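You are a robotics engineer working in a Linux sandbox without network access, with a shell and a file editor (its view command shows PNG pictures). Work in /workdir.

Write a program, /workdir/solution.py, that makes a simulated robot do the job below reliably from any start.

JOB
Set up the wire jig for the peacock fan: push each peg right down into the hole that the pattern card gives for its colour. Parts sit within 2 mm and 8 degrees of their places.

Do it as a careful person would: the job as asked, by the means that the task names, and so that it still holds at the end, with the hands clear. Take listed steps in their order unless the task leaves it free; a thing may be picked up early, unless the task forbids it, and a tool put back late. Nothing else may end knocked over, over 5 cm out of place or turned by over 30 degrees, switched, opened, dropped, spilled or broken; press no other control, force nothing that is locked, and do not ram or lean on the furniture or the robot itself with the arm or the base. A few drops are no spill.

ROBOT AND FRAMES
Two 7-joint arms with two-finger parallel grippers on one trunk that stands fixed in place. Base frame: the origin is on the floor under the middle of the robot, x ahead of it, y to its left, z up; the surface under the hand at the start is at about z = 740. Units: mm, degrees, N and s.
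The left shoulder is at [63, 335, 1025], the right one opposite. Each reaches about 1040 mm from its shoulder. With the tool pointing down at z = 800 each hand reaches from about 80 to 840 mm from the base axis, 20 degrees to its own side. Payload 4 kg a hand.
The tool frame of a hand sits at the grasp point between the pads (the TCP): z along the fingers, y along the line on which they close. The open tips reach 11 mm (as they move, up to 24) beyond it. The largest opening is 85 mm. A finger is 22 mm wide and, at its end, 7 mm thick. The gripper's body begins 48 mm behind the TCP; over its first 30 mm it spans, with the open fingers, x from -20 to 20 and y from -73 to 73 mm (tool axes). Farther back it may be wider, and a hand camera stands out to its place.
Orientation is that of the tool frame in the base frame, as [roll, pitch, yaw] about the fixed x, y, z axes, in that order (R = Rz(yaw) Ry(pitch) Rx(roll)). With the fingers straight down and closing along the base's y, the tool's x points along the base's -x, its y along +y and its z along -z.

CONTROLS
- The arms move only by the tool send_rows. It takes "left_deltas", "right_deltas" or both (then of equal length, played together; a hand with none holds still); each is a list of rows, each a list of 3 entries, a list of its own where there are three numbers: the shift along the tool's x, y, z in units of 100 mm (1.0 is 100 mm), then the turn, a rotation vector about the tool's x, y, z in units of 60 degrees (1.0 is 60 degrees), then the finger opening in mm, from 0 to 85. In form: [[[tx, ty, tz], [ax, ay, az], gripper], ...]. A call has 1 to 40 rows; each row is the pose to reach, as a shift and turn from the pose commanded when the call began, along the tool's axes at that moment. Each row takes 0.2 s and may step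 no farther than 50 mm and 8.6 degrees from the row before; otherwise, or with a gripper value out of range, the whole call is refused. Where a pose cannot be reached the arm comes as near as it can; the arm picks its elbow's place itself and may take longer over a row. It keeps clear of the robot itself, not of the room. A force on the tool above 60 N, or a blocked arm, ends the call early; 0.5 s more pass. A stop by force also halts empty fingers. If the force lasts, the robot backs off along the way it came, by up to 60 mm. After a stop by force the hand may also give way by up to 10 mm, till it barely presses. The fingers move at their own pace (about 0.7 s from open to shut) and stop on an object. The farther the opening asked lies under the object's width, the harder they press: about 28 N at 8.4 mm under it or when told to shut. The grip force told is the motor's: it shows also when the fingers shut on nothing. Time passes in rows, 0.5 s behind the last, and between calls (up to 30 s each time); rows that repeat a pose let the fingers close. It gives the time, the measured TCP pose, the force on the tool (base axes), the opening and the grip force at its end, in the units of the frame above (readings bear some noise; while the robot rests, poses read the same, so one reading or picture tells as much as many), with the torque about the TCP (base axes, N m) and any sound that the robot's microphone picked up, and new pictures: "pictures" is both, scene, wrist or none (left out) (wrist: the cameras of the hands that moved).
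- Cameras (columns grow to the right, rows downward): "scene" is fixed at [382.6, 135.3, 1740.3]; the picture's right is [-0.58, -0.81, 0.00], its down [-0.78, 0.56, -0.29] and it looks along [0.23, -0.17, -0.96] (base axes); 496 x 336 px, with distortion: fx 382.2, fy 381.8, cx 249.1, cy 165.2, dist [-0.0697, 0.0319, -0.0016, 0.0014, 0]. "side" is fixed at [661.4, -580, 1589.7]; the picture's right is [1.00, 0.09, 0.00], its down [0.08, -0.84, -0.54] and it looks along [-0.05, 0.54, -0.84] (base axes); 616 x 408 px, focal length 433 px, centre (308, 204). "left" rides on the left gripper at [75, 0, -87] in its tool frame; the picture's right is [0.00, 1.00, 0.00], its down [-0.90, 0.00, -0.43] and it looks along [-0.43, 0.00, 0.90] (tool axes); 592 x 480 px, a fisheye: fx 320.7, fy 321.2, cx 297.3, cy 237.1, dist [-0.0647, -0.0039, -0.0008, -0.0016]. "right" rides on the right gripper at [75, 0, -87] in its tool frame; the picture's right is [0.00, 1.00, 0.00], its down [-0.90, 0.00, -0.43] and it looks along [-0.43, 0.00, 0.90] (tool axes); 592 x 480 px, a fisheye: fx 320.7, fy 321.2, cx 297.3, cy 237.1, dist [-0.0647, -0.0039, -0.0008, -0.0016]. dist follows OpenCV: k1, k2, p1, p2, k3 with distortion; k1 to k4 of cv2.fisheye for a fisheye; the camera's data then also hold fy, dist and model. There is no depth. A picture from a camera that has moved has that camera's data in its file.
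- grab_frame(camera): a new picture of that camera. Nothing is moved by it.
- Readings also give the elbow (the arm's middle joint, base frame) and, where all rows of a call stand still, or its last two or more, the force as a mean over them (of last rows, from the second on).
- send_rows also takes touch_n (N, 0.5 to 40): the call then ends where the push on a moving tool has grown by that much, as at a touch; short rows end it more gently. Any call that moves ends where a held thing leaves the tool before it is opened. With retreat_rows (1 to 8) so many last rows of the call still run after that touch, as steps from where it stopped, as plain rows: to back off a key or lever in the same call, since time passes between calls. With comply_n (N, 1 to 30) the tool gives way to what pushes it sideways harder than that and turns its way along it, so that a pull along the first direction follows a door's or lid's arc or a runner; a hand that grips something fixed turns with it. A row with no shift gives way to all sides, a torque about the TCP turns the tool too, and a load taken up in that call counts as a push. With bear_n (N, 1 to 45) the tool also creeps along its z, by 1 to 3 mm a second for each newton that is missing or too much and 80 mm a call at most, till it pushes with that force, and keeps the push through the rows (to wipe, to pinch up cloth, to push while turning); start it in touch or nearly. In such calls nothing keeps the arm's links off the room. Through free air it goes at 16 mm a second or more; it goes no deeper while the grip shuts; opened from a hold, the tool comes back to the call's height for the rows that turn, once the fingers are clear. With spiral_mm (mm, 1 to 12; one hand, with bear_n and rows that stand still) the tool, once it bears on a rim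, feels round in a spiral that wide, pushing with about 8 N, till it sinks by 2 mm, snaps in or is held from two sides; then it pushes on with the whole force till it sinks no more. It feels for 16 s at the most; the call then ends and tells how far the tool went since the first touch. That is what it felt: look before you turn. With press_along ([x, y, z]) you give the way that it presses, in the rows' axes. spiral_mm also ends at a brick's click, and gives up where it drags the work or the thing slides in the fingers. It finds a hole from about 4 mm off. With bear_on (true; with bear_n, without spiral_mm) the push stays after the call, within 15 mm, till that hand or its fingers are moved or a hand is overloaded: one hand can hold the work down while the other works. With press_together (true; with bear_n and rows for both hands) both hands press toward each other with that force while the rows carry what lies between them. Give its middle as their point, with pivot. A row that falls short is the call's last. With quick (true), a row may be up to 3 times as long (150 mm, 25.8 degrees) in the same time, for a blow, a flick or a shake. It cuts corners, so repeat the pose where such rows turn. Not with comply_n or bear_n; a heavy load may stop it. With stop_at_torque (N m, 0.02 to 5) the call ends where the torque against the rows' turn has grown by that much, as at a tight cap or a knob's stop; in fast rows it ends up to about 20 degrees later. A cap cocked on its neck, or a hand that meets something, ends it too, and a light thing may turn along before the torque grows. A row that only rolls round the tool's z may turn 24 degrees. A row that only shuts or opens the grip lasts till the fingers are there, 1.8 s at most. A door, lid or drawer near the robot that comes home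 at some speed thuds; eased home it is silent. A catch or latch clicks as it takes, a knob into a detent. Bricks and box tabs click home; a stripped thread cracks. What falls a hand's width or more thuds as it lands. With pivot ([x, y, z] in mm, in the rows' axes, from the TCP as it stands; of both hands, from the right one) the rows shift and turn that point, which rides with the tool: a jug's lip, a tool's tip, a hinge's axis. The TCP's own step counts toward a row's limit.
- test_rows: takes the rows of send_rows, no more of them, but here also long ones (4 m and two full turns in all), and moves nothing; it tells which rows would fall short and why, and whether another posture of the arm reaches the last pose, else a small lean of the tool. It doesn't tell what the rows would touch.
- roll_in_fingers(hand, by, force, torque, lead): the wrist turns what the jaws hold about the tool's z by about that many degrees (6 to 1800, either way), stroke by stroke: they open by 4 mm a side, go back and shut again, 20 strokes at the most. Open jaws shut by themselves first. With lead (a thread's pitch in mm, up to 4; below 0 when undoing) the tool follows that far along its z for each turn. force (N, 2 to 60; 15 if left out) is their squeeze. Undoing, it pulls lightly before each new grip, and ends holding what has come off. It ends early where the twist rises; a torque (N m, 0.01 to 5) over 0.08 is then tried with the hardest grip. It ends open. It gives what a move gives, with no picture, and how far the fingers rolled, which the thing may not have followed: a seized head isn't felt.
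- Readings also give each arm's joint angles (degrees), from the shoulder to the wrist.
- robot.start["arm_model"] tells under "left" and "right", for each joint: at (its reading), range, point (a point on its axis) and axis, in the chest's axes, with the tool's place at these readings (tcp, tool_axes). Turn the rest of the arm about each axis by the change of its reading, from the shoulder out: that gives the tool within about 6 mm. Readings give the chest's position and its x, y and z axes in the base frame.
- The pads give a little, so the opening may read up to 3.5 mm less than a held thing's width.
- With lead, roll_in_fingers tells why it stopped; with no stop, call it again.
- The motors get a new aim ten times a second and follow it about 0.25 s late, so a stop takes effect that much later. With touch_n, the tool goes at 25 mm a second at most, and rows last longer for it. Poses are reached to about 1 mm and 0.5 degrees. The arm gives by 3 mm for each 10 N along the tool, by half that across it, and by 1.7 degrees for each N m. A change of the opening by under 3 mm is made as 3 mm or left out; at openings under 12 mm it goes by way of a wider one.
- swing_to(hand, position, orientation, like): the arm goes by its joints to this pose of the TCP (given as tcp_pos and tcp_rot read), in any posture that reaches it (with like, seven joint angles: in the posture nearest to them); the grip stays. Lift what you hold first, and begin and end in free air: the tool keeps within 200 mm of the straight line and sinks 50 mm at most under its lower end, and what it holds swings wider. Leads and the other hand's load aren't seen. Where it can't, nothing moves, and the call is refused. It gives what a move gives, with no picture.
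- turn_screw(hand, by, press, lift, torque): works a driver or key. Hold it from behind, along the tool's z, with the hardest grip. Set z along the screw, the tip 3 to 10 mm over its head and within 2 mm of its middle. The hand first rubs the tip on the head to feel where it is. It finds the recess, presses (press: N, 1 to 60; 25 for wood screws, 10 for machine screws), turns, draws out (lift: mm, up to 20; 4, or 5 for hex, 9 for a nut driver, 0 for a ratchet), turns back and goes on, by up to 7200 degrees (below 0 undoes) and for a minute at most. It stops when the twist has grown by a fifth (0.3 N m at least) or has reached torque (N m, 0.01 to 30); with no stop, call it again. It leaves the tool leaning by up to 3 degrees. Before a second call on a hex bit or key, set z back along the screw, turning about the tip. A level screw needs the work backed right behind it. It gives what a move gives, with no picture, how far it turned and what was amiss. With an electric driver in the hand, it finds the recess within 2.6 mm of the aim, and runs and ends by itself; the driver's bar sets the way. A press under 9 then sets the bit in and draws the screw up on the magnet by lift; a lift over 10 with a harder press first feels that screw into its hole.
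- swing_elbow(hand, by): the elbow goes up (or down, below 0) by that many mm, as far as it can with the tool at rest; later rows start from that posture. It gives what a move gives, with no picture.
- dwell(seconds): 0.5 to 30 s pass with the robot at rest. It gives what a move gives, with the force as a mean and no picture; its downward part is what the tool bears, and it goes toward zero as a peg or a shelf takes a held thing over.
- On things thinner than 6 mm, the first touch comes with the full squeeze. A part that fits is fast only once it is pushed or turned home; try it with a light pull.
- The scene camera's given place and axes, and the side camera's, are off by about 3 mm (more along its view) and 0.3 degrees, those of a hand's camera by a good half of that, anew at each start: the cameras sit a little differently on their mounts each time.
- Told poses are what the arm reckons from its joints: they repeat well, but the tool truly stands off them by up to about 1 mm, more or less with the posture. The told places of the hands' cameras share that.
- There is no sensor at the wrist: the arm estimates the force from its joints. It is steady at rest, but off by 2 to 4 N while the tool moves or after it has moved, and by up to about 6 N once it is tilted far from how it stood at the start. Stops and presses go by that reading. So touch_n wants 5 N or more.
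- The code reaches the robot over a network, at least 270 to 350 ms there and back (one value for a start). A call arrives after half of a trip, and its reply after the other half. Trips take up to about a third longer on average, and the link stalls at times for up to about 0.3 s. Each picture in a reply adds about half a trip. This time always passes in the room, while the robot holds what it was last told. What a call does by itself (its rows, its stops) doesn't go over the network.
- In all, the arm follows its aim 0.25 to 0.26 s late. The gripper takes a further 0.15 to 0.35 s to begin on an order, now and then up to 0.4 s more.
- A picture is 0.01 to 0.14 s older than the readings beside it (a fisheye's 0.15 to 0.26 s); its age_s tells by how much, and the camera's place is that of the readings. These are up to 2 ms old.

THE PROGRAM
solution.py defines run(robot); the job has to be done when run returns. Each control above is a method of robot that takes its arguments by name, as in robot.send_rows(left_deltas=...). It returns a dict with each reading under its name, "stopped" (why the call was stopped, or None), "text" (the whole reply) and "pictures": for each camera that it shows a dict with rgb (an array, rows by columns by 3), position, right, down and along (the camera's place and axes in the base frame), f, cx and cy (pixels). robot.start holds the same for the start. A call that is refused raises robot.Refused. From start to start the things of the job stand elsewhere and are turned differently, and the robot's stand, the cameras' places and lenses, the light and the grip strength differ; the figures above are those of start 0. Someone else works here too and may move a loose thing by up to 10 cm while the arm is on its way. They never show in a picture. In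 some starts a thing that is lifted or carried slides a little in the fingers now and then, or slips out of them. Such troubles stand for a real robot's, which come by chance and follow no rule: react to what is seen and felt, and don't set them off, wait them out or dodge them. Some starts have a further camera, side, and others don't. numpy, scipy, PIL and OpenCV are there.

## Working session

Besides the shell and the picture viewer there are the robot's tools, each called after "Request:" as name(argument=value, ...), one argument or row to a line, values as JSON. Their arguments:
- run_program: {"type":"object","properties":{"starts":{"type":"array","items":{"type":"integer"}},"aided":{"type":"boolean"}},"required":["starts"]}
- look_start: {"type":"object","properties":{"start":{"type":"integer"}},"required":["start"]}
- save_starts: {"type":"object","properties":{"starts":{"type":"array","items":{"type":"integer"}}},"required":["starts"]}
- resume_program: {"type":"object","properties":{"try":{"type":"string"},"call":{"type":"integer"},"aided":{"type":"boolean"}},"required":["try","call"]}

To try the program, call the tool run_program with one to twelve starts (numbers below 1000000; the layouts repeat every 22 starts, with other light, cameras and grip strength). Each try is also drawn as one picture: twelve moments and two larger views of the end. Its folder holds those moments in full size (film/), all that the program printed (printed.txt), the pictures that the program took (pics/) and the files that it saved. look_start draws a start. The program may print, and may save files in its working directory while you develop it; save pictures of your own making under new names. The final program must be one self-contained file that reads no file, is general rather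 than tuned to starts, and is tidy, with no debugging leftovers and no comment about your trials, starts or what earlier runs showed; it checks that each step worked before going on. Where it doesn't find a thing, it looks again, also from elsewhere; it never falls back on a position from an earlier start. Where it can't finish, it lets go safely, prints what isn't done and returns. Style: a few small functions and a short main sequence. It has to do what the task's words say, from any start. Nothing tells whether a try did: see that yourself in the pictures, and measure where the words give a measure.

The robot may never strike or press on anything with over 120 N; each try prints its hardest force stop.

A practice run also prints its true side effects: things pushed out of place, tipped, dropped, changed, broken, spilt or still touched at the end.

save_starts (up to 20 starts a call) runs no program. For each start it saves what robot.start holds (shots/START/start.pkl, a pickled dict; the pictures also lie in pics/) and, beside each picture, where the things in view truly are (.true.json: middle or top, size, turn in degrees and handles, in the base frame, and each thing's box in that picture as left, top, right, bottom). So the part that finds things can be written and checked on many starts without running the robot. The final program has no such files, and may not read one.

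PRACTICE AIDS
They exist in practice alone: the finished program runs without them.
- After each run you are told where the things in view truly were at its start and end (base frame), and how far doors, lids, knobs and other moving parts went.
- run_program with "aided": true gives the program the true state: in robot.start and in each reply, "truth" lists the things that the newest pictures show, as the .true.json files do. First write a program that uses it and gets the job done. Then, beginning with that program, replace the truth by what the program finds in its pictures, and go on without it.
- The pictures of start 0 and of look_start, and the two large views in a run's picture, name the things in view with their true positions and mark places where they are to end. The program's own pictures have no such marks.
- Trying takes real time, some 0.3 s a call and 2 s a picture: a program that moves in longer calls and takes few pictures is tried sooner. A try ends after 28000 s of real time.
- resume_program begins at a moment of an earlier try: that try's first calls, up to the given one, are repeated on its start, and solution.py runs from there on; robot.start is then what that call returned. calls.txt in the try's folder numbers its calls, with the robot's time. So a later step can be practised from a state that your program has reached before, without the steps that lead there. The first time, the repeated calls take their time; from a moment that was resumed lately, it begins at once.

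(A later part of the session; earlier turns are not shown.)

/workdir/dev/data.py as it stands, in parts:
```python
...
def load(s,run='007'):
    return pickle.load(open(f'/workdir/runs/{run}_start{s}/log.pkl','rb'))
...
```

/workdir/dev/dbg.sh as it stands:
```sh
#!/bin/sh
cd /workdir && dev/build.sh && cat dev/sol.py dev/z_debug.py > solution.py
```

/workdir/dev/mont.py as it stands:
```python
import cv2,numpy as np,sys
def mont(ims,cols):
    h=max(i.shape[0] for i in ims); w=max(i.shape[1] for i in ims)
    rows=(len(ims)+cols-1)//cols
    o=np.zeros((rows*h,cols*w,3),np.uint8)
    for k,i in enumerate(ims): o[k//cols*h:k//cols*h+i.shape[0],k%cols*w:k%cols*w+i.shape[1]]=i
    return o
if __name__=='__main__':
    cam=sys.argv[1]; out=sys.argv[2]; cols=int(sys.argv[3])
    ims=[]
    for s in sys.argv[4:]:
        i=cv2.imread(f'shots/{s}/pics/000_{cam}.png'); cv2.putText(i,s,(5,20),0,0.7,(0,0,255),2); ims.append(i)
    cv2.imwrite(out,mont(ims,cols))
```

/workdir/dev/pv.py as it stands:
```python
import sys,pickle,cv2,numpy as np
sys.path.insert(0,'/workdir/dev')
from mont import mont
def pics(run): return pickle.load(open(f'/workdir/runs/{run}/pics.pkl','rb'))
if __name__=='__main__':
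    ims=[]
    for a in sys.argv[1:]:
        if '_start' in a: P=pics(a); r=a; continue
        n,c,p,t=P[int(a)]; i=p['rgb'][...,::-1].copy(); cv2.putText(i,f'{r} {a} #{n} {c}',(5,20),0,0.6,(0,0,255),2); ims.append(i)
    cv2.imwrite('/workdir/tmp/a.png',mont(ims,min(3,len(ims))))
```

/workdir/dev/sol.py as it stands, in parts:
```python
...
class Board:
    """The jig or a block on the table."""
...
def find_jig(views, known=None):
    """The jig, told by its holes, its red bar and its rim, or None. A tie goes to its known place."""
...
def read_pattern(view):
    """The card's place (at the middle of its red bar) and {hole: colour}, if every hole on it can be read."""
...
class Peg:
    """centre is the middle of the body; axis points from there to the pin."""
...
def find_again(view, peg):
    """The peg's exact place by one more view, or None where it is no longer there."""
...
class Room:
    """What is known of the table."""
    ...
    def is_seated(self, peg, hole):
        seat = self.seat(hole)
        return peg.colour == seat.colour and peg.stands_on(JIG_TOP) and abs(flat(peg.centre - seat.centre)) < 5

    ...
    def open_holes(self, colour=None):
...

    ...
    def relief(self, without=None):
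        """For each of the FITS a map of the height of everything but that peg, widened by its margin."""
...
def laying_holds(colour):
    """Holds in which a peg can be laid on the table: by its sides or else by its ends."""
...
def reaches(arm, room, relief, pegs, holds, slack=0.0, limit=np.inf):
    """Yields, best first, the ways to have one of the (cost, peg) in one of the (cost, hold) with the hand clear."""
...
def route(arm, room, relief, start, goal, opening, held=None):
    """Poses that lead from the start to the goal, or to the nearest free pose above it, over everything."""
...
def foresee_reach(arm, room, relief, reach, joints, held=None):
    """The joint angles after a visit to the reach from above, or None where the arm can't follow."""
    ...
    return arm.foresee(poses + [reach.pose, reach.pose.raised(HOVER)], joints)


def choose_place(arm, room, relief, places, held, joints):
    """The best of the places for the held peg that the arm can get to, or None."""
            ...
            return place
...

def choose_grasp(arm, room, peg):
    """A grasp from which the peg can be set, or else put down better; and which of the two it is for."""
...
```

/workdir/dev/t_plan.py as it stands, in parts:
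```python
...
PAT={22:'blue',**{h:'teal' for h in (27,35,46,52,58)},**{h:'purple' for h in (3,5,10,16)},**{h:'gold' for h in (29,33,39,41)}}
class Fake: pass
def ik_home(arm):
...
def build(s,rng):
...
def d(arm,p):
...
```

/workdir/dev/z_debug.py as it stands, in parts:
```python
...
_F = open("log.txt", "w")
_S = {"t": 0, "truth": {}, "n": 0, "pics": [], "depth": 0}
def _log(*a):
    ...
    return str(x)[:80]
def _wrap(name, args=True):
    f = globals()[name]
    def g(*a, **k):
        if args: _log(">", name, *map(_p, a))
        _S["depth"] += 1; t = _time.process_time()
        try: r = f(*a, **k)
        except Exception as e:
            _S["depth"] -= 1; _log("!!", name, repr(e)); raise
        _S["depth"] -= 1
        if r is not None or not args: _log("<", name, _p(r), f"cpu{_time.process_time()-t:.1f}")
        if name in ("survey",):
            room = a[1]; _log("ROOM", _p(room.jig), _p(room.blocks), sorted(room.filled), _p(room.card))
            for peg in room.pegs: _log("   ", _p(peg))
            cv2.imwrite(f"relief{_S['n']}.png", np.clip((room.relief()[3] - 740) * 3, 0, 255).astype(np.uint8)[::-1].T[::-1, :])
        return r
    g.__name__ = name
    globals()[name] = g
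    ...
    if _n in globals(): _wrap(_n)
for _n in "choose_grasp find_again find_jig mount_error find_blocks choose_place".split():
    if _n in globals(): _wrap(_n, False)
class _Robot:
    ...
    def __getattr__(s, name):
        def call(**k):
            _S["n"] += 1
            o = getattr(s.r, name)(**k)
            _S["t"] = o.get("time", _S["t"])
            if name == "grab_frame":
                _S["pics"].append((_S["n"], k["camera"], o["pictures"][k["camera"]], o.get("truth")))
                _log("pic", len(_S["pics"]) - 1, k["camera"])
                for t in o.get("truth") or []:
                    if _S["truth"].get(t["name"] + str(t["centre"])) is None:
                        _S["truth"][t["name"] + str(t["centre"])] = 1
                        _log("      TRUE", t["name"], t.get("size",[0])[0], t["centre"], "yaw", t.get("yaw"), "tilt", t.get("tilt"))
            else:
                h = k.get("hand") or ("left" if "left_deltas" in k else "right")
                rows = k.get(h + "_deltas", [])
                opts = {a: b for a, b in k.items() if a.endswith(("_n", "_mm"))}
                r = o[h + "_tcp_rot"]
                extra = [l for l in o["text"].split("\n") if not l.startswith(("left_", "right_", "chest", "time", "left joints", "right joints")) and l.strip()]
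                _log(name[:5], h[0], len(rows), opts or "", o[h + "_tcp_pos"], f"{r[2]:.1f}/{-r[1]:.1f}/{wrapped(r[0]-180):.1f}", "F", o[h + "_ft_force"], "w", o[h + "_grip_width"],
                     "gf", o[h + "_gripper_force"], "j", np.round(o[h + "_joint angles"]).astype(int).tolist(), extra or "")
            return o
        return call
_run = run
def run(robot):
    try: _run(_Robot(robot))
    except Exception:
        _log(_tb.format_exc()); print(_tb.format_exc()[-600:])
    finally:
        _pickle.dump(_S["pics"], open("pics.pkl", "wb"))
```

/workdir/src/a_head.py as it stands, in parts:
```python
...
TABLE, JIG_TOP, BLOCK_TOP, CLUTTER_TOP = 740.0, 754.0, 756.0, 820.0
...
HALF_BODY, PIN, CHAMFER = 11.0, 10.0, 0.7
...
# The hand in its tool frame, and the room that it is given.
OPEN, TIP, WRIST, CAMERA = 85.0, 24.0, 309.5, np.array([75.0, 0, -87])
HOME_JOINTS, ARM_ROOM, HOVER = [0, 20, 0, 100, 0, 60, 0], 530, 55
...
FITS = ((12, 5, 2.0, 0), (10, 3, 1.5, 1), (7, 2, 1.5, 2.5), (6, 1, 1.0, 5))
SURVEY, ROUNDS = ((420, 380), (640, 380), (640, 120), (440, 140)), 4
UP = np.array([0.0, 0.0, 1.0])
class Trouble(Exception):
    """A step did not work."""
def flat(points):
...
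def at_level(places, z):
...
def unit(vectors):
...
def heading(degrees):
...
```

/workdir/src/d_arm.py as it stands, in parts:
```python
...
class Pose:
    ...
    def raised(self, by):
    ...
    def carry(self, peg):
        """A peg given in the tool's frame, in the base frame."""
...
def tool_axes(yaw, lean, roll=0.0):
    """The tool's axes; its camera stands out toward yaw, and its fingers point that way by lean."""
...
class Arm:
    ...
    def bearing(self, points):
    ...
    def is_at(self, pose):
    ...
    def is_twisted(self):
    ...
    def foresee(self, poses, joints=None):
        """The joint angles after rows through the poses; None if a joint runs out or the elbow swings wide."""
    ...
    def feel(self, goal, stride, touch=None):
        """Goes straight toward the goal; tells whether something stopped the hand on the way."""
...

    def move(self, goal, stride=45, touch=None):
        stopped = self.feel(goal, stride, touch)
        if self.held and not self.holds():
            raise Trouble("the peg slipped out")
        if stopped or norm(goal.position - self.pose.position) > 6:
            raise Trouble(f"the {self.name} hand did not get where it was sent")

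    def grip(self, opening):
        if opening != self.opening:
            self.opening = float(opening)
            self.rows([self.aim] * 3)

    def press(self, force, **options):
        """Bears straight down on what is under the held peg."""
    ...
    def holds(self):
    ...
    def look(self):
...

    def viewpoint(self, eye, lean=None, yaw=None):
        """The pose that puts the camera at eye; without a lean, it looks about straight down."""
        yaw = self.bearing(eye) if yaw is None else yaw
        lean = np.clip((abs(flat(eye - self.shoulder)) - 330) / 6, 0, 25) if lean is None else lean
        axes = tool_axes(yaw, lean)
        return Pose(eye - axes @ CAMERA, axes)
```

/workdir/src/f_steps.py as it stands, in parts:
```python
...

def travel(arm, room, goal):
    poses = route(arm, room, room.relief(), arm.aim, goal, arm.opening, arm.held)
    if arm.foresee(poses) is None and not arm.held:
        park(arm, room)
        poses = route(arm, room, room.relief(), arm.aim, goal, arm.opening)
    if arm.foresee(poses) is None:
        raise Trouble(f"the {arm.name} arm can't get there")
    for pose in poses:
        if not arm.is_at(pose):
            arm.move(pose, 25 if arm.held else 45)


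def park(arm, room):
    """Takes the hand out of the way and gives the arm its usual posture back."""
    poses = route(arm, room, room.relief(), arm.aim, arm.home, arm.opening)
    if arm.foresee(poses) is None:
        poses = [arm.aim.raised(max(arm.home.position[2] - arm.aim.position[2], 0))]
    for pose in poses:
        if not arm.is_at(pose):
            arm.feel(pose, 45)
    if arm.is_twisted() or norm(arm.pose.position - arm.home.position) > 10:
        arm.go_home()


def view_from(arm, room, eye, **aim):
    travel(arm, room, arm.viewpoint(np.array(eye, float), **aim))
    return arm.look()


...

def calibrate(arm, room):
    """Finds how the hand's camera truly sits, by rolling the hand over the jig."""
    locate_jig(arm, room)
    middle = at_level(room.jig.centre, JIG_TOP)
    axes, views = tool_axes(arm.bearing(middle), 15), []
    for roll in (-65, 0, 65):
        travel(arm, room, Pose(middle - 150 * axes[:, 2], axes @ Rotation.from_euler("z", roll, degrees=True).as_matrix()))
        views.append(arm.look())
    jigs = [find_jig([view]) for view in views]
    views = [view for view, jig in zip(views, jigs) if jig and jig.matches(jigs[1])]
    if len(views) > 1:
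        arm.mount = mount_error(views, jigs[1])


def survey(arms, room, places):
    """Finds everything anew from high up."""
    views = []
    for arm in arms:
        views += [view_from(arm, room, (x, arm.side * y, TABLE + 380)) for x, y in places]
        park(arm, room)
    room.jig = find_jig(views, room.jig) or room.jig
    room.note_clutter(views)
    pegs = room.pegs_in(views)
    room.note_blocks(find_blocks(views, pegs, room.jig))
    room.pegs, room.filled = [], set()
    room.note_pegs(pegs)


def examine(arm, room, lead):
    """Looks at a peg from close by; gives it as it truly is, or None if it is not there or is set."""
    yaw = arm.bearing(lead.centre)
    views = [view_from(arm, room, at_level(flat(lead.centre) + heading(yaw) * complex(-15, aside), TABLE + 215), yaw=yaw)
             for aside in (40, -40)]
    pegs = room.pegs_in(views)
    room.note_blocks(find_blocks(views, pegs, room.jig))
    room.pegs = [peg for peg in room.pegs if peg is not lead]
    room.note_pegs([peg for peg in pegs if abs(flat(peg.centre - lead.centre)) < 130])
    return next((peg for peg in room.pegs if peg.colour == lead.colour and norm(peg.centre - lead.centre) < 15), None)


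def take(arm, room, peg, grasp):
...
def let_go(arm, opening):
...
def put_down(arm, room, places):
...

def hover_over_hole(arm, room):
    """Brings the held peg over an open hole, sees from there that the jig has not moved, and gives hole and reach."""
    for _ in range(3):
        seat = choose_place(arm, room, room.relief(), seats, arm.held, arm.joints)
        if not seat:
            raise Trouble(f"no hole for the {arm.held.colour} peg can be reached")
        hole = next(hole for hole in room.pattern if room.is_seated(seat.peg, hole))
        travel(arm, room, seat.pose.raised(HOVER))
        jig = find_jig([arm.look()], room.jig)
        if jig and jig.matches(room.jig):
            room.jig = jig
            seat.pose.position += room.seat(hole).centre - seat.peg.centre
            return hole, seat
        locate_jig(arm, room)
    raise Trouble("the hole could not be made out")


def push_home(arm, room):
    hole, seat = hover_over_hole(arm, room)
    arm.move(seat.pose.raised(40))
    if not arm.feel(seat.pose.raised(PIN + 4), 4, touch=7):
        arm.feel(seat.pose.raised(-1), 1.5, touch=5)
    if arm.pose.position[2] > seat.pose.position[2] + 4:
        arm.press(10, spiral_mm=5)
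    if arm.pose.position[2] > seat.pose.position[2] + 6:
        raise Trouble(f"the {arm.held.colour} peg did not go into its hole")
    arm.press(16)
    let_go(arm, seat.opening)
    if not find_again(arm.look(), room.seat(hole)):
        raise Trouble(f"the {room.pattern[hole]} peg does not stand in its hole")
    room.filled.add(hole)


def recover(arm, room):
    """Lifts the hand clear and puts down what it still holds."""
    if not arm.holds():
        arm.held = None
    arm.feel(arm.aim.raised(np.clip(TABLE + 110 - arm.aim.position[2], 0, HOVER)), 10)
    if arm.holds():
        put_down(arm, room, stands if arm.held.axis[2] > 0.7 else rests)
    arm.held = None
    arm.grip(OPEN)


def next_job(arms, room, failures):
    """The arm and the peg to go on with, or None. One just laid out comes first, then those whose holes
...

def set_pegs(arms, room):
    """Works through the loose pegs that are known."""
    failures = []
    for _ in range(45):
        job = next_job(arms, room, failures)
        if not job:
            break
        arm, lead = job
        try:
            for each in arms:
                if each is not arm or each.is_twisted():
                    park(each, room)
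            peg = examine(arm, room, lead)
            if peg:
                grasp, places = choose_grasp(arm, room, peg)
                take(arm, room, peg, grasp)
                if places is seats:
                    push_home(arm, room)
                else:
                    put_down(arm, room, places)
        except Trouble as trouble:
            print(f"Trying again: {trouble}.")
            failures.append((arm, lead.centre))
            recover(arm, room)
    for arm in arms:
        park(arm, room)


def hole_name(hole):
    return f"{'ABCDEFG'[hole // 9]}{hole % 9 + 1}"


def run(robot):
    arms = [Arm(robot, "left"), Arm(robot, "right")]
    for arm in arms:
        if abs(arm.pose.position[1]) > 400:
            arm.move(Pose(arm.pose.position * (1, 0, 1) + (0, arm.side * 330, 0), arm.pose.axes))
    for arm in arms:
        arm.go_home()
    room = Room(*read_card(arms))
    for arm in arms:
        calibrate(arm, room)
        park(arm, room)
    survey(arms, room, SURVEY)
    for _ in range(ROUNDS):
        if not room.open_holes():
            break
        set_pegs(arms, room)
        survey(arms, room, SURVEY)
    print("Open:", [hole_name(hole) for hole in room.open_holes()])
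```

```bash
cd /workdir && python3 - <<'E'
import re
def sub(f,a,b,n=1):
    s=open(f).read(); assert a in s,(f,a); open(f,'w').write(s.replace(a,b) if n==0 else s.replace(a,b,n))
def between(f,a,b,new):
    s=open(f).read(); i=s.index(a); j=s.index(b,i) if b else len(s); open(f,'w').write(s[:i]+new+s[j:])
A,D,F='src/a_head.py','src/d_arm.py','src/f_steps.py'
sub(A,'SURVEY, ROUNDS = ((420, 380), (640, 380), (640, 120), (440, 140)), 4','SURVEY = ((340 + 370j, 5), (690 + 380j, 25), (690 + 100j, 25), (430 + 145j, 15))')
sub(A,'OPEN, TIP, WRIST, CAMERA = 85.0, 24.0, 309.5, np.array([75.0, 0, -87])','OPEN, TIP, WRIST = 85.0, 24.0, 309.5\nCAMERA, SIGHT = np.array([75.0, 0, -87]), np.array([-0.3, 0, 0.954])')
between(D,'    def viewpoint(',None,'''    def viewpoint(self, target, distance, lean=None, aside=0):
        """The pose from which the camera sees the target just over the fingers."""
        lean = np.clip((abs(flat(target - self.shoulder)) - 480) / 7, -15, 30) if lean is None else lean
        axes = tool_axes(self.bearing(target), lean)
        return Pose(target - axes @ (CAMERA + distance * SIGHT + (0, aside, 0)), axes)


''')
between(D,'    def move(','    def grip(','''    def move(self, goal, stride=45):
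        stopped = self.feel(goal, stride)
        if not stopped and norm(goal.position - self.pose.position) > 3:
            stopped = self.feel(goal, stride)
        if self.held and not self.holds():
            raise Trouble("the peg slipped out")
        if stopped or norm(goal.position - self.pose.position) > 6:
            raise Trouble(f"the {self.name} hand did not get where it was sent")

''')
between(F,'def view_from','def calibrate','''def view_from(arm, room, pose):
    travel(arm, room, pose)
    return arm.look()


def read_card(arms):
    for y, arm in product((100, 0, 210), arms):
        arm.move(Pose(np.array([570, arm.side * y, 1060.0]), tool_axes(-15 * arm.side, 55)))
        reading = read_pattern(arm.look())
        arm.move(arm.home)
        if reading:
            return reading
    raise Trouble("the pattern card could not be read")


def locate_jig(arm, room):
    """Looks for the jig, first from close to where it was last, then from higher up."""
    looks = [(room.jig.centre, 190, 15), (room.jig.centre, 300, None)] if room.jig else []
    looks += [(complex(x, arm.side * y), 300, None) for x, y in ((620, 40), (540, -50), (700, 100))]
    for place, distance, lean in looks:
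        pose = arm.viewpoint(at_level(place, JIG_TOP), distance, lean)
        jig = way_to(arm, room, pose) and find_jig([view_from(arm, room, pose)], room.jig)
        if jig:
            room.jig = jig
            return
    raise Trouble("the jig was not found")


''')
between(F,'def travel','def park','''def way_to(arm, room, goal):
    """The poses that lead to the goal, or None if the arm can't follow them."""
    poses = route(arm, room, room.relief(), arm.aim, goal, arm.opening, arm.held)
    return None if arm.foresee(poses) is None else poses


def travel(arm, room, goal):
    poses = way_to(arm, room, goal)
    if not poses and not arm.held:
        park(arm, room)
        poses = way_to(arm, room, goal)
    if not poses:
        raise Trouble(f"the {arm.name} arm can't get there")
    for pose in poses:
        if not arm.is_at(pose):
            arm.move(pose, 25 if arm.held else 45)


''')
sub(F,'''    poses = route(arm, room, room.relief(), arm.aim, arm.home, arm.opening)
    if arm.foresee(poses) is None:
        poses = [arm.aim.raised(max(arm.home.position[2] - arm.aim.position[2], 0))]
    for pose in poses:''','''    for pose in way_to(arm, room, arm.home) or [arm.aim.raised(max(arm.home.position[2] - arm.aim.position[2], 0))]:''')
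sub(F,'''def survey(arms, room, places):''','''def survey(arms, room):''')
sub(F,'''        views += [view_from(arm, room, (x, arm.side * y, TABLE + 380)) for x, y in places]
''','''        for place, lean in SURVEY:
            views.append(view_from(arm, room, arm.viewpoint(at_level(place, TABLE) * (1, arm.side, 1), 385, lean)))
''')
sub(F,'''    yaw = arm.bearing(lead.centre)
    views = [view_from(arm, room, at_level(flat(lead.centre) + heading(yaw) * complex(-15, aside), TABLE + 215), yaw=yaw)
             for aside in (40, -40)]
''','''    views = [view_from(arm, room, arm.viewpoint(lead.centre, 200, aside=aside)) for aside in (40, -40)]
''')
between(F,'def hover_over_hole','def recover','''def push_home(arm, room):
    locate_jig(arm, room)
    seat = choose_place(arm, room, room.relief(), seats, arm.held, arm.joints)
    if not seat:
        raise Trouble(f"no hole for the {arm.held.colour} peg can be reached")
    hole = next(hole for hole in room.pattern if room.is_seated(seat.peg, hole))
    travel(arm, room, seat.pose.raised(HOVER))
    arm.look()
    arm.move(seat.pose.raised(40))
    if not arm.feel(seat.pose.raised(PIN + 4), 4, touch=7):
        arm.feel(seat.pose.raised(-1), 1.5, touch=5)
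    for search in ({}, {"spiral_mm": 5}):
        if arm.pose.position[2] > seat.pose.position[2] + 4:
            arm.press(10, **search)
    if arm.pose.position[2] > seat.pose.position[2] + 6:
        raise Trouble(f"the {arm.held.colour} peg did not go into its hole")
    arm.press(14)
    let_go(arm, seat.opening)
    if not find_again(arm.look(), room.seat(hole)):
        raise Trouble(f"the {room.pattern[hole]} peg does not stand in its hole")
    room.filled.add(hole)


''')
between(F,'def set_pegs','def hole_name','''def handle(arm, room, lead):
    """Sets the peg, or else puts it down so that it can be set."""
    peg = examine(arm, room, lead)
    if not peg:
        raise Trouble(f"the {lead.colour} peg is not where it was seen")
    grasp, places = choose_grasp(arm, room, peg)
    take(arm, room, peg, grasp)
    if places is seats:
        push_home(arm, room)
    else:
        put_down(arm, room, places)


def set_pegs(arms, room):
    """Goes on till a fresh survey shows nothing more that can be done."""
    failures = []
    for _ in range(60):
        if not next_job(arms, room, failures):
            survey(arms, room)
        job = next_job(arms, room, failures)
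        if not job:
            return
        arm, lead = job
        try:
            for each in arms:
                if each is not arm or each.is_twisted():
                    park(each, room)
            handle(arm, room, lead)
        except Trouble as trouble:
            print(f"Looking again: {trouble}.")
            failures.append((arm, lead.centre))
            recover(arm, room)
            room.pegs = []


''')
sub(F,'''    survey(arms, room, SURVEY)
    for _ in range(ROUNDS):
        if not room.open_holes():
            break
        set_pegs(arms, room)
        survey(arms, room, SURVEY)
''','''    set_pegs(arms, room)
''')
sub(F,'''    views = []
    for arm in arms:
        for place, lean''','''    views = []
    for arm in arms:
        park(arm, room)
    for arm in arms:
        for place, lean''')
Z='dev/z_debug.py'
sub(Z,'''            _S["depth"] -= 1; _log("!!", name, repr(e)); raise''','''            _S["depth"] -= 1; _log("!!", name, repr(e))
            if name in ("choose_grasp", "travel", "push_home", "put_down"): _dump(name, a)
            raise''')
sub(Z,'''def _wrap(''','''def _plain(x):
    if isinstance(x, (Peg, Pose, Board)): return (type(x).__name__, dict(vars(x)))
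    if isinstance(x, list): return [_plain(v) for v in x]
    return x
def _dump(name, a):
    arm, room = a[:2]
    _pickle.dump({"start": {k: v for k, v in arm.robot.start.items() if k != "pictures"}, "arm": {k: _plain(getattr(arm, k)) for k in "name joints aim pose opening held mount width".split()},
                  "room": {k: _plain(getattr(room, k)) for k in "card pattern jig blocks pegs filled".split()}, "clutter": np.packbits(room.clutter),
                  "args": [_plain(x) if not callable(x) else x.__name__ for x in a[2:]]}, open(f"state_{name}_{_S['n']}.pkl", "wb"))
def _wrap(''')
sub(Z,'"choose_grasp find_again','"travel choose_grasp find_again')
sub(Z,'if r is not None or not args:','if r is not None or (not args and name != "travel"):')
sub(Z,'''            if name == "grab_frame":
''','''            if name == "grab_frame":
                arm = _S["arms"].get(k["camera"])
                if arm and arm.held:
                    e = arm.pose.carry(arm.held); c = e.centre + 5 * e.axis
                    T = [t for t in o.get("truth") or [] if t["name"] == "jig peg" and t["size"][0] == 2 * e.radius and norm(t["centre"] - c) < 30]
                    for t in T: _log("HELD", e.colour, "true-est tool", np.round((t["centre"] - c) @ arm.pose.axes, 1).tolist(), "base", np.round(t["centre"] - c, 1).tolist(), "tilt", t["tilt"], "est", round(np.degrees(np.arccos(-e.axis[2]))))
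                _S["meta"].append(arm and {k: _plain(getattr(arm, k)) for k in "pose opening held mount width".split()})
''')
sub(Z,'"pics": [],','"pics": [], "arms": {}, "meta": [],')
sub(Z,'''_run = run
''','''_init = Arm.__init__
def _arm_init(s, robot, name): _init(s, robot, name); _S["arms"][name] = s
Arm.__init__ = _arm_init
_run = run
''')
sub(Z,'''        _pickle.dump(_S["pics"], open("pics.pkl", "wb"))''','''        _pickle.dump(_S["pics"], open("pics.pkl", "wb")); _pickle.dump(_S["meta"], open("meta.pkl", "wb"))''')
E
dev/dbg.sh; cat > dev/t_far.py <<'E'
import sys; sys.path.insert(0,'dev')
from t_plan import *
rob=Fake(); rob.start=pickle.load(open('shots/0/start.pkl','rb'))
room=build(0,np.random.default_rng(0)); room.card=Board(854.2+47.4j,heading(-89)); r2=Room(room.card,PAT); r2.jig=Board(686.9-14.1j,heading(-89.9)); r2.blocks=[Board(684.7-262.9j,heading(89.3))]; room=r2
peg=Peg('teal',np.array([764.1,-153.4,751]),unit(np.array([0.02,-1,0])))
room.pegs=[peg]; room.filled={22,39,41,16,5,3}
arm=Arm(rob,'right'); arm.joints=ik_home(arm); arm.aim=arm.pose=arm.home
rel=room.relief(without=peg)
for g in islice(reaches(arm,room,rel,[(0,peg)],laying_holds('teal')),40):
    j=foresee_reach(arm,room,rel,g,arm.joints)
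    print(d(arm,g.pose),g.opening,g.held.centre,g.held.axis.round(2),None if j is None else j.round(), norm(g.pose.position-WRIST*g.pose.axes[:,2]-arm.shoulder).round())
# viewpoints
for name in ('left','right'):
  arm=Arm(rob,name); H=ik_home(arm); arm.joints=H; arm.aim=arm.pose=arm.home
  for y in range(600,-301,-100):
    print(name,f'{y:5}',''.join('.' if all(way_to(arm,room,arm.viewpoint(np.array([x,arm.side*y,750.]),200,aside=a)) for a in (40,-40)) else 'X' for x in range(300,901,50)))
E
python3 dev/t_far.py
```

```text
77/-0/-7 34.0 [ 0.  0. 22.] [-1.  0.  0.] [  9.  65. -19.  39.  20.  70.  69.] 689.0
78/10/-8 34.0 [ 0.  0. 20.] [-0.98  0.   -0.17] [  2.  65. -25.  44.  15.  65.  75.] 678.0
77/-0/-15 34.0 [ 0.  0. 22.] [-1.  0.  0.] [  8.  59. -19.  56.  25.  54.  63.] 647.0
-103/0/7 34.0 [ 0.  0. 22.] [1. 0. 0.] [ 21.  64.  21.  40. -18.  70. -96.] 689.0
-102/-10/8 34.0 [ 0.  0. 21.] [ 0.98  0.   -0.17] [ 15.  62.  16.  45. -25.  66. -88.] 678.0
-103/-0/15 34.0 [ 0.  0. 22.] [1. 0. 0.] [ 25.  58.  23.  57. -20.  53. -94.] 647.0
77/10/0 34.0 [ 0.  0. 17.] [-0.98  0.   -0.17] [  6.  74. -22.  21.  12.  84.  78.] 720.0
75/-10/-8 34.0 [ 0.  0. 21.] [-0.98  0.    0.17] [ 16.  69. -13.  31.  25.  78.  65.] 706.0
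80/20/-8 34.0 [-2.  0. 21.] [-0.94  0.   -0.34] [ -5.  66. -31.  46.  10.  62.  81.] 672.0
-100/-20/8 34.0 [ 2.  0. 21.] [ 0.94  0.   -0.34] [  9.  62.  11.  48. -32.  65. -80.] 672.0
-103/-10/-0 34.0 [ 0.  0. 17.] [ 0.98  0.   -0.17] [ 12.  72.  15.  22. -24.  85. -95.] 720.0
-105/10/8 34.0 [ 0.  0. 20.] [0.98 0.   0.17] [  25.   69.   26.   32.  -12.   77. -104.] 706.0
77/20/0 34.0 [ 0.  0. 19.] [-0.94  0.   -0.34] [ -0.  73. -28.  27.   7.  80.  82.] 713.0
-103/-20/-0 34.0 [ 0.  0. 19.] [ 0.94  0.   -0.34] [  7.  71.  11.  28. -30.  82. -88.] 713.0
79/10/-15 34.0 [-6.  0. 22.] [-0.98  0.   -0.17] [  0.  59. -26.  59.  20.  49.  70.] 637.0
-101/-10/15 34.0 [ 6.  0. 22.] [ 0.98  0.   -0.17] [ 18.  56.  16.  60. -27.  51. -83.] 637.0
74/-10/-15 34.0 [ 6.  0. 22.] [-0.98  0.    0.17] [ 15.  61. -13.  50.  30.  61.  57.] 663.0
-106/10/15 34.0 [-6.  0. 22.] [0.98 0.   0.17] [  31.   62.   29.   52.  -13.   59. -103.] 663.0
77/30/0 34.0 [-2.  0. 19.] [-0.87  0.   -0.5 ] [ -6.  75. -34.  29.   3.  77.  87.] 710.0
82/30/-9 34.0 [-1.  0. 23.] [-0.87  0.   -0.5 ] [-11.  69. -38.  47.   6.  61.  88.] 672.0
-103/-30/-0 34.0 [ 2.  0. 19.] [ 0.87  0.   -0.5 ] [  2.  72.   6.  30. -36.  81. -82.] 710.0
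-98/-30/9 34.0 [ 1.  0. 23.] [ 0.87  0.   -0.5 ] [  3.  64.   6.  48. -39.  66. -72.] 672.0
74/-20/-8 34.0 [ 6.  0. 20.] [-0.94  0.    0.34] [22. 75. -8. 19. 29. 88. 64.] 724.0
-106/20/8 34.0 [-6.  0. 20.] [0.94 0.   0.34] [  28.   75.   30.   20.   -7.   86. -109.] 724.0
77/45/0 34.0 [-5.  0. 18.] [-0.71  0.   -0.71] [-12.  80. -43.  29.  -2.  77.  94.] 713.0
85/45/-11 34.0 [-5.  0. 22.] [-0.71  0.   -0.71] [-19.  77. -50.  44.   3.  64.  97.] 683.0
82/19/-16 32.0 [-6.  0. 22.] [-0.94  0.   -0.34] [ -8.  61. -34.  61.  15.  47.  79.] 632.0
-98/-19/16 32.0 [ 6.  0. 22.] [ 0.94  0.   -0.34] [ 10.  57.   9.  62. -35.  51. -72.] 632.0
-102/-45/-0 34.0 [ 3.  0. 22.] [ 0.71  0.   -0.71] [ -5.  76.  -0.  30. -45.  83. -75.] 713.0
-95/-45/11 34.0 [ 5.  0. 23.] [ 0.71  0.   -0.71] [ -5.  69.  -1.  45. -48.  72. -63.] 682.0
71/-19/-16 32.0 [ 6.  0. 22.] [-0.94  0.    0.34] [22. 66. -8. 42. 34. 71. 53.] 687.0
77/-0/-22 28.0 [ 0.  0. 22.] [-1.  0.  0.] [  9.  54. -17.  68.  31.  40.  54.] 607.0
-109/19/16 32.0 [-6.  0. 22.] [0.94 0.   0.34] [  35.   67.   35.   43.   -8.   67. -111.] 687.0
-103/-0/22 28.0 [ 0.  0. 22.] [1. 0. 0.] [ 29.  54.  25.  70. -23.  38. -91.] 607.0
86/29/-17 32.0 [-2.  0. 25.] [-0.87  0.   -0.5 ] [-16.  66. -43.  60.  12.  47.  88.] 634.0
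-94/-29/17 32.0 [ 2.  0. 25.] [ 0.87  0.   -0.5 ] [  2.  59.   4.  61. -43.  54. -61.] 634.0
67/-29/-17 32.0 [ 2.  0. 25.] [-0.87  0.    0.5 ] [28. 74. -4. 27. 37. 83. 53.] 716.0
-113/29/17 32.0 [-2.  0. 25.] [0.87 0.   0.5 ] [  36.   75.   39.   28.   -4.   80. -117.] 716.0
92/43/-21 28.0 [-3.  0. 26.] [-0.71  0.   -0.71] [-24.  77. -58.  55.  11.  53.  99.] 653.0
left   600 XXXXXXXXXXXXX
left   500 XXXXX........
left   400 .............
left   300 .............
left   200 .............
left   100 .............
left     0 .............
left  -100 ............X
left  -200 ...........XX
left  -300 ..........XXX
right   600 XXXXXXXXXXXXX
right   500 XXXXX........
right   400 .............
right   300 .............
right   200 .............
right   100 .............
right     0 .............
right  -100 ............X
right  -200 ............X
right  -300 ..........XXX
```

Request:
run_program(
  starts=[0,1,3,5,10,12],
  aided=true,
)

```text
start 0: the program ran to its end; ended at 2827 s after 1512 calls; force stops 1, the hardest at 60 N; side effects: none; picture: runs/010_start0/film.png
truly, at the start (base frame, mm): wire jig middle [685.0, -15.0, 747.0], turned -90.0 degrees; jig peg middle [717.0, 250.0, 762.0], turned 102.0 degrees; jig peg middle [595.0, 251.0, 756.0], turned -127.0 degrees; jig peg middle [731.0, 148.0, 756.0], turned -116.0 degrees; jig peg middle [683.0, -316.0, 762.0], turned 90.0 degrees; jig peg middle [628.0, -264.0, 762.0], turned 90.0 degrees; jig peg middle [616.0, 145.0, 756.0], turned 138.0 degrees; jig peg middle [760.0, 313.0, 762.0], turned 102.0 degrees; jig peg middle [762.0, -159.0, 751.0], turned -179.0 degrees; jig peg middle [683.0, -264.0, 762.0], turned 90.0 degrees; jig peg middle [632.0, -389.0, 751.0], turned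 -179.0 degrees; jig peg middle [771.0, 262.0, 762.0], turned 102.0 degrees; jig peg middle [706.0, 301.0, 762.0], turned 102.0 degrees; jig peg middle [629.0, -212.0, 762.0], turned 90.0 degrees; jig peg middle [743.0, -355.0, 756.0], turned 139.0 degrees; teal t-shirt middle [627.0, 531.0, 766.0], its own corners (two of the hem, then the upper outer ends) [[604.0, 586.0, 746.0], [650.0, 560.0, 742.0], [593.0, 521.0, 741.0], [773.0, 532.0, 747.0]], the middle of its top edge [665.0, 491.0, 742.0], 20% lying open
truly, at the end (base frame, mm): wire jig middle [685.0, -14.0, 747.0], turned -90.0 degrees; jig peg middle [663.0, -15.0, 760.0], turned 79.0 degrees; jig peg middle [496.0, -87.0, 756.0], turned 72.0 degrees; jig peg middle [365.0, 191.0, 747.0], turned 81.0 degrees; jig peg middle [512.0, -112.0, 747.0], turned -83.0 degrees; jig peg middle [505.0, -59.0, 756.0], turned 41.0 degrees; jig peg middle [729.0, 51.0, 760.0], turned 138.0 degrees; jig peg middle [685.0, 73.0, 760.0], turned 86.0 degrees; jig peg middle [751.0, -14.0, 760.0], turned 146.0 degrees; jig peg middle [729.0, -80.0, 760.0], turned 104.0 degrees; jig peg middle [685.0, -102.0, 760.0], turned -106.0 degrees; jig peg middle [619.0, 7.0, 760.0], turned 80.0 degrees; jig peg middle [641.0, 52.0, 760.0], turned 79.0 degrees; jig peg middle [641.0, -80.0, 760.0], turned 98.0 degrees; jig peg middle [619.0, -37.0, 760.0], turned 150.0 degrees; small basket middle [593.0, -540.0, 770.0], turned -90.0 degrees
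Looking again: the left hand has no way to take the gold peg.
Looking again: the peg slipped out.
Looking again: the peg slipped out.
Looking again: the gold peg is not where it was seen.
Looking again: the fingers missed the gold peg.
Looking again: the peg slipped out.
Looking again: the gold peg is no longer where it was.
Looking again: the peg slipped out.
Looking again: the peg slipped out.
Open: ['D3', 'D7', 'E4', 'E6']

start 1: the program ran to its end; ended at 999 s after 548 calls; force stops 0; side effects: none; picture: runs/010_start1/film.png
truly, at the start (base frame, mm): wire jig middle [643.0, -73.0, 747.0], turned -179.0 degrees; jig peg middle [633.0, 170.0, 762.0], turned 85.0 degrees; jig peg middle [574.0, 272.0, 756.0], turned -134.0 degrees; jig peg middle [747.0, 111.0, 747.0], turned 87.0 degrees; jig peg middle [618.0, -405.0, 756.0], turned -34.0 degrees; jig peg middle [580.0, -315.0, 762.0], turned 90.0 degrees; jig peg middle [574.0, 124.0, 762.0], turned 85.0 degrees; jig peg middle [711.0, 278.0, 751.0], turned 175.0 degrees; jig peg middle [705.0, -187.0, 751.0], turned 180.0 degrees; jig peg middle [635.0, -315.0, 762.0], turned 90.0 degrees; jig peg middle [525.0, -380.0, 751.0], turned -93.0 degrees; jig peg middle [688.0, 166.0, 762.0], turned 85.0 degrees; jig peg middle [644.0, 277.0, 756.0], turned -29.0 degrees; jig peg middle [544.0, -263.0, 756.0], turned 107.0 degrees; jig peg middle [690.0, -367.0, 762.0], turned 90.0 degrees; peg block middle [633.0, 170.0, 748.0], turned -95.0 degrees
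truly, at the end (base frame, mm): wire jig middle [643.0, -73.0, 747.0], turned -179.0 degrees; jig peg middle [643.0, -29.0, 760.0], turned 70.0 degrees; jig peg middle [687.0, -72.0, 760.0], turned -157.0 degrees; jig peg middle [599.0, -73.0, 760.0], turned 7.0 degrees; jig peg middle [622.0, -95.0, 760.0], turned -27.0 degrees; jig peg middle [666.0, -95.0, 760.0], turned 119.0 degrees; jig peg middle [731.0, -72.0, 760.0], turned 77.0 degrees; jig peg middle [710.0, -116.0, 760.0], turned 8.0 degrees; jig peg middle [555.0, -74.0, 760.0], turned 83.0 degrees; jig peg middle [644.0, -139.0, 760.0], turned 105.0 degrees; jig peg middle [577.0, -117.0, 760.0], turned -177.0 degrees; jig peg middle [708.0, -28.0, 760.0], turned 70.0 degrees; jig peg middle [620.0, -7.0, 760.0], turned 123.0 degrees; jig peg middle [664.0, -7.0, 760.0], turned 145.0 degrees; jig peg middle [576.0, -30.0, 760.0], turned 120.0 degrees; teal t-shirt middle [577.0, 481.0, 766.0], its own corners (two of the hem, then the upper outer ends) [[554.0, 536.0, 746.0], [601.0, 510.0, 742.0], [543.0, 471.0, 741.0], [723.0, 482.0, 747.0]], the middle of its top edge [615.0, 441.0, 742.0], 20% lying open
Looking again: the fingers missed the purple peg.
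Open: ['C4', 'C5', 'C6', 'D5']

start 3: the program ran to its end; ended at 398 s after 236 calls; force stops 0; side effects: jig teal0 is still touched; picture: runs/010_start3/film.png
truly, at the start (base frame, mm): wire jig middle [635.0, 85.0, 747.0], turned -90.0 degrees; jig peg middle [635.0, 335.0, 762.0], turned 90.0 degrees; jig peg middle [580.0, 387.0, 762.0], turned 90.0 degrees; jig peg middle [681.0, 235.0, 747.0], turned 8.0 degrees; jig peg middle [638.0, -215.0, 762.0], turned 85.0 degrees; jig peg middle [543.0, -179.0, 756.0], turned 136.0 degrees; jig peg middle [580.0, 283.0, 762.0], turned 90.0 degrees; jig peg middle [690.0, 387.0, 762.0], turned 90.0 degrees; jig peg middle [702.0, -116.0, 762.0], turned 85.0 degrees; jig peg middle [643.0, -163.0, 762.0], turned 85.0 degrees; jig peg middle [583.0, -210.0, 762.0], turned 85.0 degrees; jig peg middle [690.0, 335.0, 762.0], turned 90.0 degrees; jig peg middle [572.0, 431.0, 748.0], turned 5.0 degrees; jig peg middle [587.0, -61.0, 748.0], turned -174.0 degrees; jig peg middle [700.0, -286.0, 748.0], turned -14.0 degrees; peg block middle [635.0, 335.0, 748.0], turned -90.0 degrees
truly, at the end (base frame, mm): wire jig middle [635.0, 85.0, 747.0], turned -90.0 degrees; jig peg middle [635.0, 335.0, 762.0], turned 90.0 degrees; jig peg middle [635.0, 129.0, 760.0], turned 60.0 degrees; jig peg middle [657.0, 107.0, 760.0], turned 0.0 degrees; jig peg middle [657.0, 63.0, 760.0], turned 106.0 degrees; jig peg middle [635.0, 41.0, 760.0], turned 149.0 degrees; jig peg middle [679.0, 152.0, 815.0], turned 82.0 degrees; jig peg middle [690.0, 387.0, 762.0], turned 90.0 degrees; jig peg middle [702.0, -116.0, 762.0], turned 85.0 degrees; jig peg middle [643.0, -163.0, 762.0], turned 85.0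 degrees; jig peg middle [583.0, -209.0, 762.0], turned 85.0 degrees; jig peg middle [690.0, 335.0, 762.0], turned 90.0 degrees; jig peg middle [572.0, 434.0, 749.0], turned 5.0 degrees; jig peg middle [587.0, -61.0, 748.0], turned -174.0 degrees; jig peg middle [700.0, -286.0, 748.0], turned -14.0 degrees; pattern card middle [856.0, 118.0, 873.0], turned -90.0 degrees
Looking again: the fingers missed the gold peg.
Looking again: the gold peg is not where it was seen.
solution.py:1162: RuntimeWarning: invalid value encountered in arccos
  for t in T: _log("HELD", e.colour, "true-est tool", np.round((t["centre"] - c) @ arm.pose.axes, 1).tolist(), "base", np.round(t["centre"] - c, 1).tolist(), "tilt", t["tilt"], "est", round(np.degrees(np.arccos(-e.axis[2]))))
                ~~~~~~~~~~~~~~~~~~~~~^^^^^^^^^^^^^^^^^^
  File "solution.py", line 1162, in call
    for t in T: _log("HELD", e.colour, "true-est tool", np.round((t["centre"] - c) @ arm.pose.axes, 1).tolist(), "base", np.round(t["centre"] - c, 1).tolist(), "tilt", t["tilt"], "est", round(np.degrees(np.arccos(-e.axis[2]))))
                                                                                                                                                                                          ~~~~~^^^^^^^^^^^^^^^^^^^^^^^^^^^^^^^^^^^
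ValueError: cannot convert float NaN to integer

start 5: the program ran to its end; ended at 3018 s after 1494 calls; force stops 1, the hardest at 60 N; side effects: none; picture: runs/010_start5/film.png
truly, at the start (base frame, mm): wire jig middle [685.0, -15.0, 747.0], turned -90.0 degrees; jig peg middle [685.0, 235.0, 762.0], turned 90.0 degrees; jig peg middle [593.0, 262.0, 756.0], turned -163.0 degrees; jig peg middle [740.0, 183.0, 762.0], turned 90.0 degrees; jig peg middle [714.0, -351.0, 762.0], turned 87.0 degrees; jig peg middle [662.0, -296.0, 762.0], turned 87.0 degrees; jig peg middle [618.0, 124.0, 756.0], turned 11.0 degrees; jig peg middle [825.0, 276.0, 751.0], turned -88.0 degrees; jig peg middle [768.0, -174.0, 756.0], turned -24.0 degrees; jig peg middle [717.0, -299.0, 762.0], turned 87.0 degrees; jig peg middle [659.0, -348.0, 762.0], turned 87.0 degrees; jig peg middle [740.0, 235.0, 762.0], turned 90.0 degrees; jig peg middle [685.0, 287.0, 762.0], turned 90.0 degrees; jig peg middle [666.0, -244.0, 762.0], turned 87.0 degrees; jig peg middle [769.0, -354.0, 762.0], turned 87.0 degrees; peg block middle [685.0, 235.0, 748.0], turned -90.0 degrees
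truly, at the end (base frame, mm): wire jig middle [685.0, -15.0, 747.0], turned -90.0 degrees; jig peg middle [663.0, -15.0, 760.0], turned 68.0 degrees; jig peg middle [454.0, 254.0, 747.0], turned -45.0 degrees; jig peg middle [451.0, 131.0, 756.0], turned 68.0 degrees; jig peg middle [707.0, -37.0, 760.0], turned 108.0 degrees; jig peg middle [685.0, -58.0, 760.0], turned -154.0 degrees; jig peg middle [729.0, 51.0, 760.0], turned -152.0 degrees; jig peg middle [685.0, 73.0, 760.0], turned -154.0 degrees; jig peg middle [751.0, -14.0, 760.0], turned -17.0 degrees; jig peg middle [685.0, -102.0, 760.0], turned 102.0 degrees; jig peg middle [729.0, -80.0, 760.0], turned 109.0 degrees; jig peg middle [619.0, 7.0, 760.0], turned 68.0 degrees; jig peg middle [641.0, 52.0, 760.0], turned 75.0 degrees; jig peg middle [641.0, -80.0, 760.0], turned 103.0 degrees; jig peg middle [619.0, -37.0, 760.0], turned 124.0 degrees; peg block middle [685.0, 235.0, 748.0], turned -90.0 degrees
Looking again: the left hand has no way to take the gold peg.
Open: ['D3', 'E6']

start 10: the program ran to its end; ended at 1505 s after 819 calls; force stops 0; side effects: none; picture: runs/010_start10/film.png
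truly, at the start (base frame, mm): wire jig middle [635.0, -65.0, 747.0], turned -90.0 degrees; jig peg middle [621.0, 171.0, 762.0], turned 90.0 degrees; jig peg middle [547.0, 274.0, 756.0], turned 123.0 degrees; jig peg middle [676.0, 119.0, 762.0], turned 90.0 degrees; jig peg middle [624.0, -414.0, 747.0], turned -176.0 degrees; jig peg middle [541.0, -295.0, 756.0], turned 87.0 degrees; jig peg middle [566.0, 119.0, 762.0], turned 90.0 degrees; jig peg middle [723.0, 253.0, 756.0], turned -165.0 degrees; jig peg middle [690.0, -263.0, 762.0], turned 90.0 degrees; jig peg middle [635.0, -315.0, 762.0], turned 90.0 degrees; jig peg middle [580.0, -367.0, 762.0], turned 90.0 degrees; jig peg middle [676.0, 171.0, 762.0], turned 90.0 degrees; jig peg middle [651.0, 272.0, 756.0], turned 46.0 degrees; jig peg middle [563.0, -226.0, 756.0], turned 144.0 degrees; jig peg middle [727.0, -373.0, 756.0], turned -29.0 degrees; peg block middle [621.0, 171.0, 748.0], turned -90.0 degrees
truly, at the end (base frame, mm): wire jig middle [635.0, -65.0, 747.0], turned -90.0 degrees; jig peg middle [613.0, -65.0, 760.0], turned 73.0 degrees; jig peg middle [657.0, -43.0, 760.0], turned -176.0 degrees; jig peg middle [657.0, -87.0, 760.0], turned 107.0 degrees; jig peg middle [635.0, -21.0, 760.0], turned -16.0 degrees; jig peg middle [635.0, -109.0, 760.0], turned 109.0 degrees; jig peg middle [679.0, 1.0, 760.0], turned 83.0 degrees; jig peg middle [635.0, 23.0, 760.0], turned 166.0 degrees; jig peg middle [701.0, -65.0, 760.0], turned 105.0 degrees; jig peg middle [635.0, -153.0, 760.0], turned 98.0 degrees; jig peg middle [679.0, -131.0, 760.0], turned 105.0 degrees; jig peg middle [569.0, -43.0, 760.0], turned 67.0 degrees; jig peg middle [591.0, 1.0, 760.0], turned 24.0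 degrees; jig peg middle [591.0, -131.0, 760.0], turned 160.0 degrees; jig peg middle [569.0, -87.0, 760.0], turned -14.0 degrees; teal t-shirt middle [577.0, 481.0, 766.0], its own corners (two of the hem, then the upper outer ends) [[554.0, 536.0, 746.0], [601.0, 510.0, 742.0], [543.0, 471.0, 741.0], [723.0, 482.0, 747.0]], the middle of its top edge [615.0, 441.0, 742.0], 20% lying open
Looking again: the gold peg does not stand in its hole.
Looking again: the gold peg is no longer where it was.
Looking again: the peg slipped out.
Open: []

start 12: the program ran to its end; ended at 357 s after 202 calls; force stops 0; side effects: jig gold3 is still touched; picture: runs/010_start12/film.png
truly, at the start (base frame, mm): wire jig middle [658.0, 28.0, 747.0], turned -79.0 degrees; jig peg middle [675.0, 276.0, 762.0], turned 93.0 degrees; jig peg middle [617.0, 325.0, 762.0], turned 93.0 degrees; jig peg middle [740.0, 164.0, 747.0], turned -174.0 degrees; jig peg middle [685.0, -267.0, 762.0], turned 90.0 degrees; jig peg middle [630.0, -215.0, 762.0], turned 90.0 degrees; jig peg middle [623.0, 221.0, 762.0], turned 93.0 degrees; jig peg middle [730.0, 391.0, 751.0], turned 4.0 degrees; jig peg middle [740.0, -163.0, 762.0], turned 90.0 degrees; jig peg middle [685.0, -215.0, 762.0], turned 90.0 degrees; jig peg middle [630.0, -267.0, 762.0], turned 90.0 degrees; jig peg middle [730.0, 279.0, 762.0], turned 93.0 degrees; jig peg middle [653.0, 376.0, 756.0], turned -156.0 degrees; jig peg middle [587.0, -141.0, 748.0], turned 81.0 degrees; jig peg middle [756.0, -306.0, 756.0], turned 70.0 degrees; peg block middle [675.0, 276.0, 748.0], turned -87.0 degrees
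truly, at the end (base frame, mm): wire jig middle [658.0, 28.0, 747.0], turned -79.0 degrees; jig peg middle [658.0, 28.0, 760.0], turned 70.0 degrees; jig peg middle [650.0, 71.0, 760.0], turned 71.0 degrees; jig peg middle [666.0, -15.0, 760.0], turned -6.0 degrees; jig peg middle [685.0, -267.0, 762.0], turned 90.0 degrees; jig peg middle [624.0, 7.0, 818.0], turned 106.0 degrees; jig peg middle [623.0, 221.0, 762.0], turned 93.0 degrees; jig peg middle [730.0, 391.0, 751.0], turned 4.0 degrees; jig peg middle [740.0, -163.0, 762.0], turned 90.0 degrees; jig peg middle [685.0, -215.0, 762.0], turned 90.0 degrees; jig peg middle [630.0, -267.0, 762.0], turned 90.0 degrees; jig peg middle [589.0, 37.0, 760.0], turned 71.0 degrees; jig peg middle [602.0, 85.0, 760.0], turned 174.0 degrees; jig peg middle [587.0, -141.0, 748.0], turned 81.0 degrees; jig peg middle [756.0, -306.0, 756.0], turned 70.0 degrees; peg block middle [685.0, -215.0, 748.0], turned -90.0 degrees
solution.py:1162: RuntimeWarning: invalid value encountered in arccos
  for t in T: _log("HELD", e.colour, "true-est tool", np.round((t["centre"] - c) @ arm.pose.axes, 1).tolist(), "base", np.round(t["centre"] - c, 1).tolist(), "tilt", t["tilt"], "est", round(np.degrees(np.arccos(-e.axis[2]))))
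                ~~~~~~~~~~~~~~~~~~~~~^^^^^^^^^^^^^^^^^^
  File "solution.py", line 1162, in call
    for t in T: _log("HELD", e.colour, "true-est tool", np.round((t["centre"] - c) @ arm.pose.axes, 1).tolist(), "base", np.round(t["centre"] - c, 1).tolist(), "tilt", t["tilt"], "est", round(np.degrees(np.arccos(-e.axis[2]))))
                                                                                                                                                                                          ~~~~~^^^^^^^^^^^^^^^^^^^^^^^^^^^^^^^^^^^
ValueError: cannot convert float NaN to integer
```

```bash
cd /workdir && sed -i 's/np.arccos(-e.axis\[2\])/np.arccos(np.clip(-e.axis[2], -1, 1))/' dev/z_debug.py && python3 dev/pv.py 010_start1 0 010_start0 0 010_start3 0 010_start5 0 010_start10 0 010_start12 0; for s in 0 1 3 5 10 12; do echo == $s; grep '!! ' runs/010_start$s/log.txt | cut -c1-130 | awk '!s[$2]++'; done
```

```text
== 0
[1052 #591] !! choose_grasp Trouble('the left hand has no way to take the gold peg')
[1242 #689]   !! travel Trouble('the peg slipped out')
[1302 #723]   !! travel Trouble('the peg slipped out')
[1568 #864] !! take Trouble('the fingers missed the gold peg')
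[2148 #1161]   !! travel Trouble('the peg slipped out')
[2234 #1207] !! take Trouble('the gold peg is no longer where it was')
[2698 #1440]   !! travel Trouble('the peg slipped out')
[2752 #1473] !! take Trouble('the peg slipped out')
== 1
[197 #104] !! take Trouble('the fingers missed the purple peg')
== 3
[144 #78] !! take Trouble('the fingers missed the gold peg')
[398 #236] !! push_home ValueError('cannot convert float NaN to integer')
== 5
[1119 #589] !! choose_grasp Trouble('the left hand has no way to take the gold peg')
== 10
[281 #139] !! push_home Trouble('the gold peg does not stand in its hole')
[401 #204] !! take Trouble('the gold peg is no longer where it was')
[757 #410]   !! travel Trouble('the peg slipped out')
== 12
[356 #202] !! push_home ValueError('cannot convert float NaN to integer')
```

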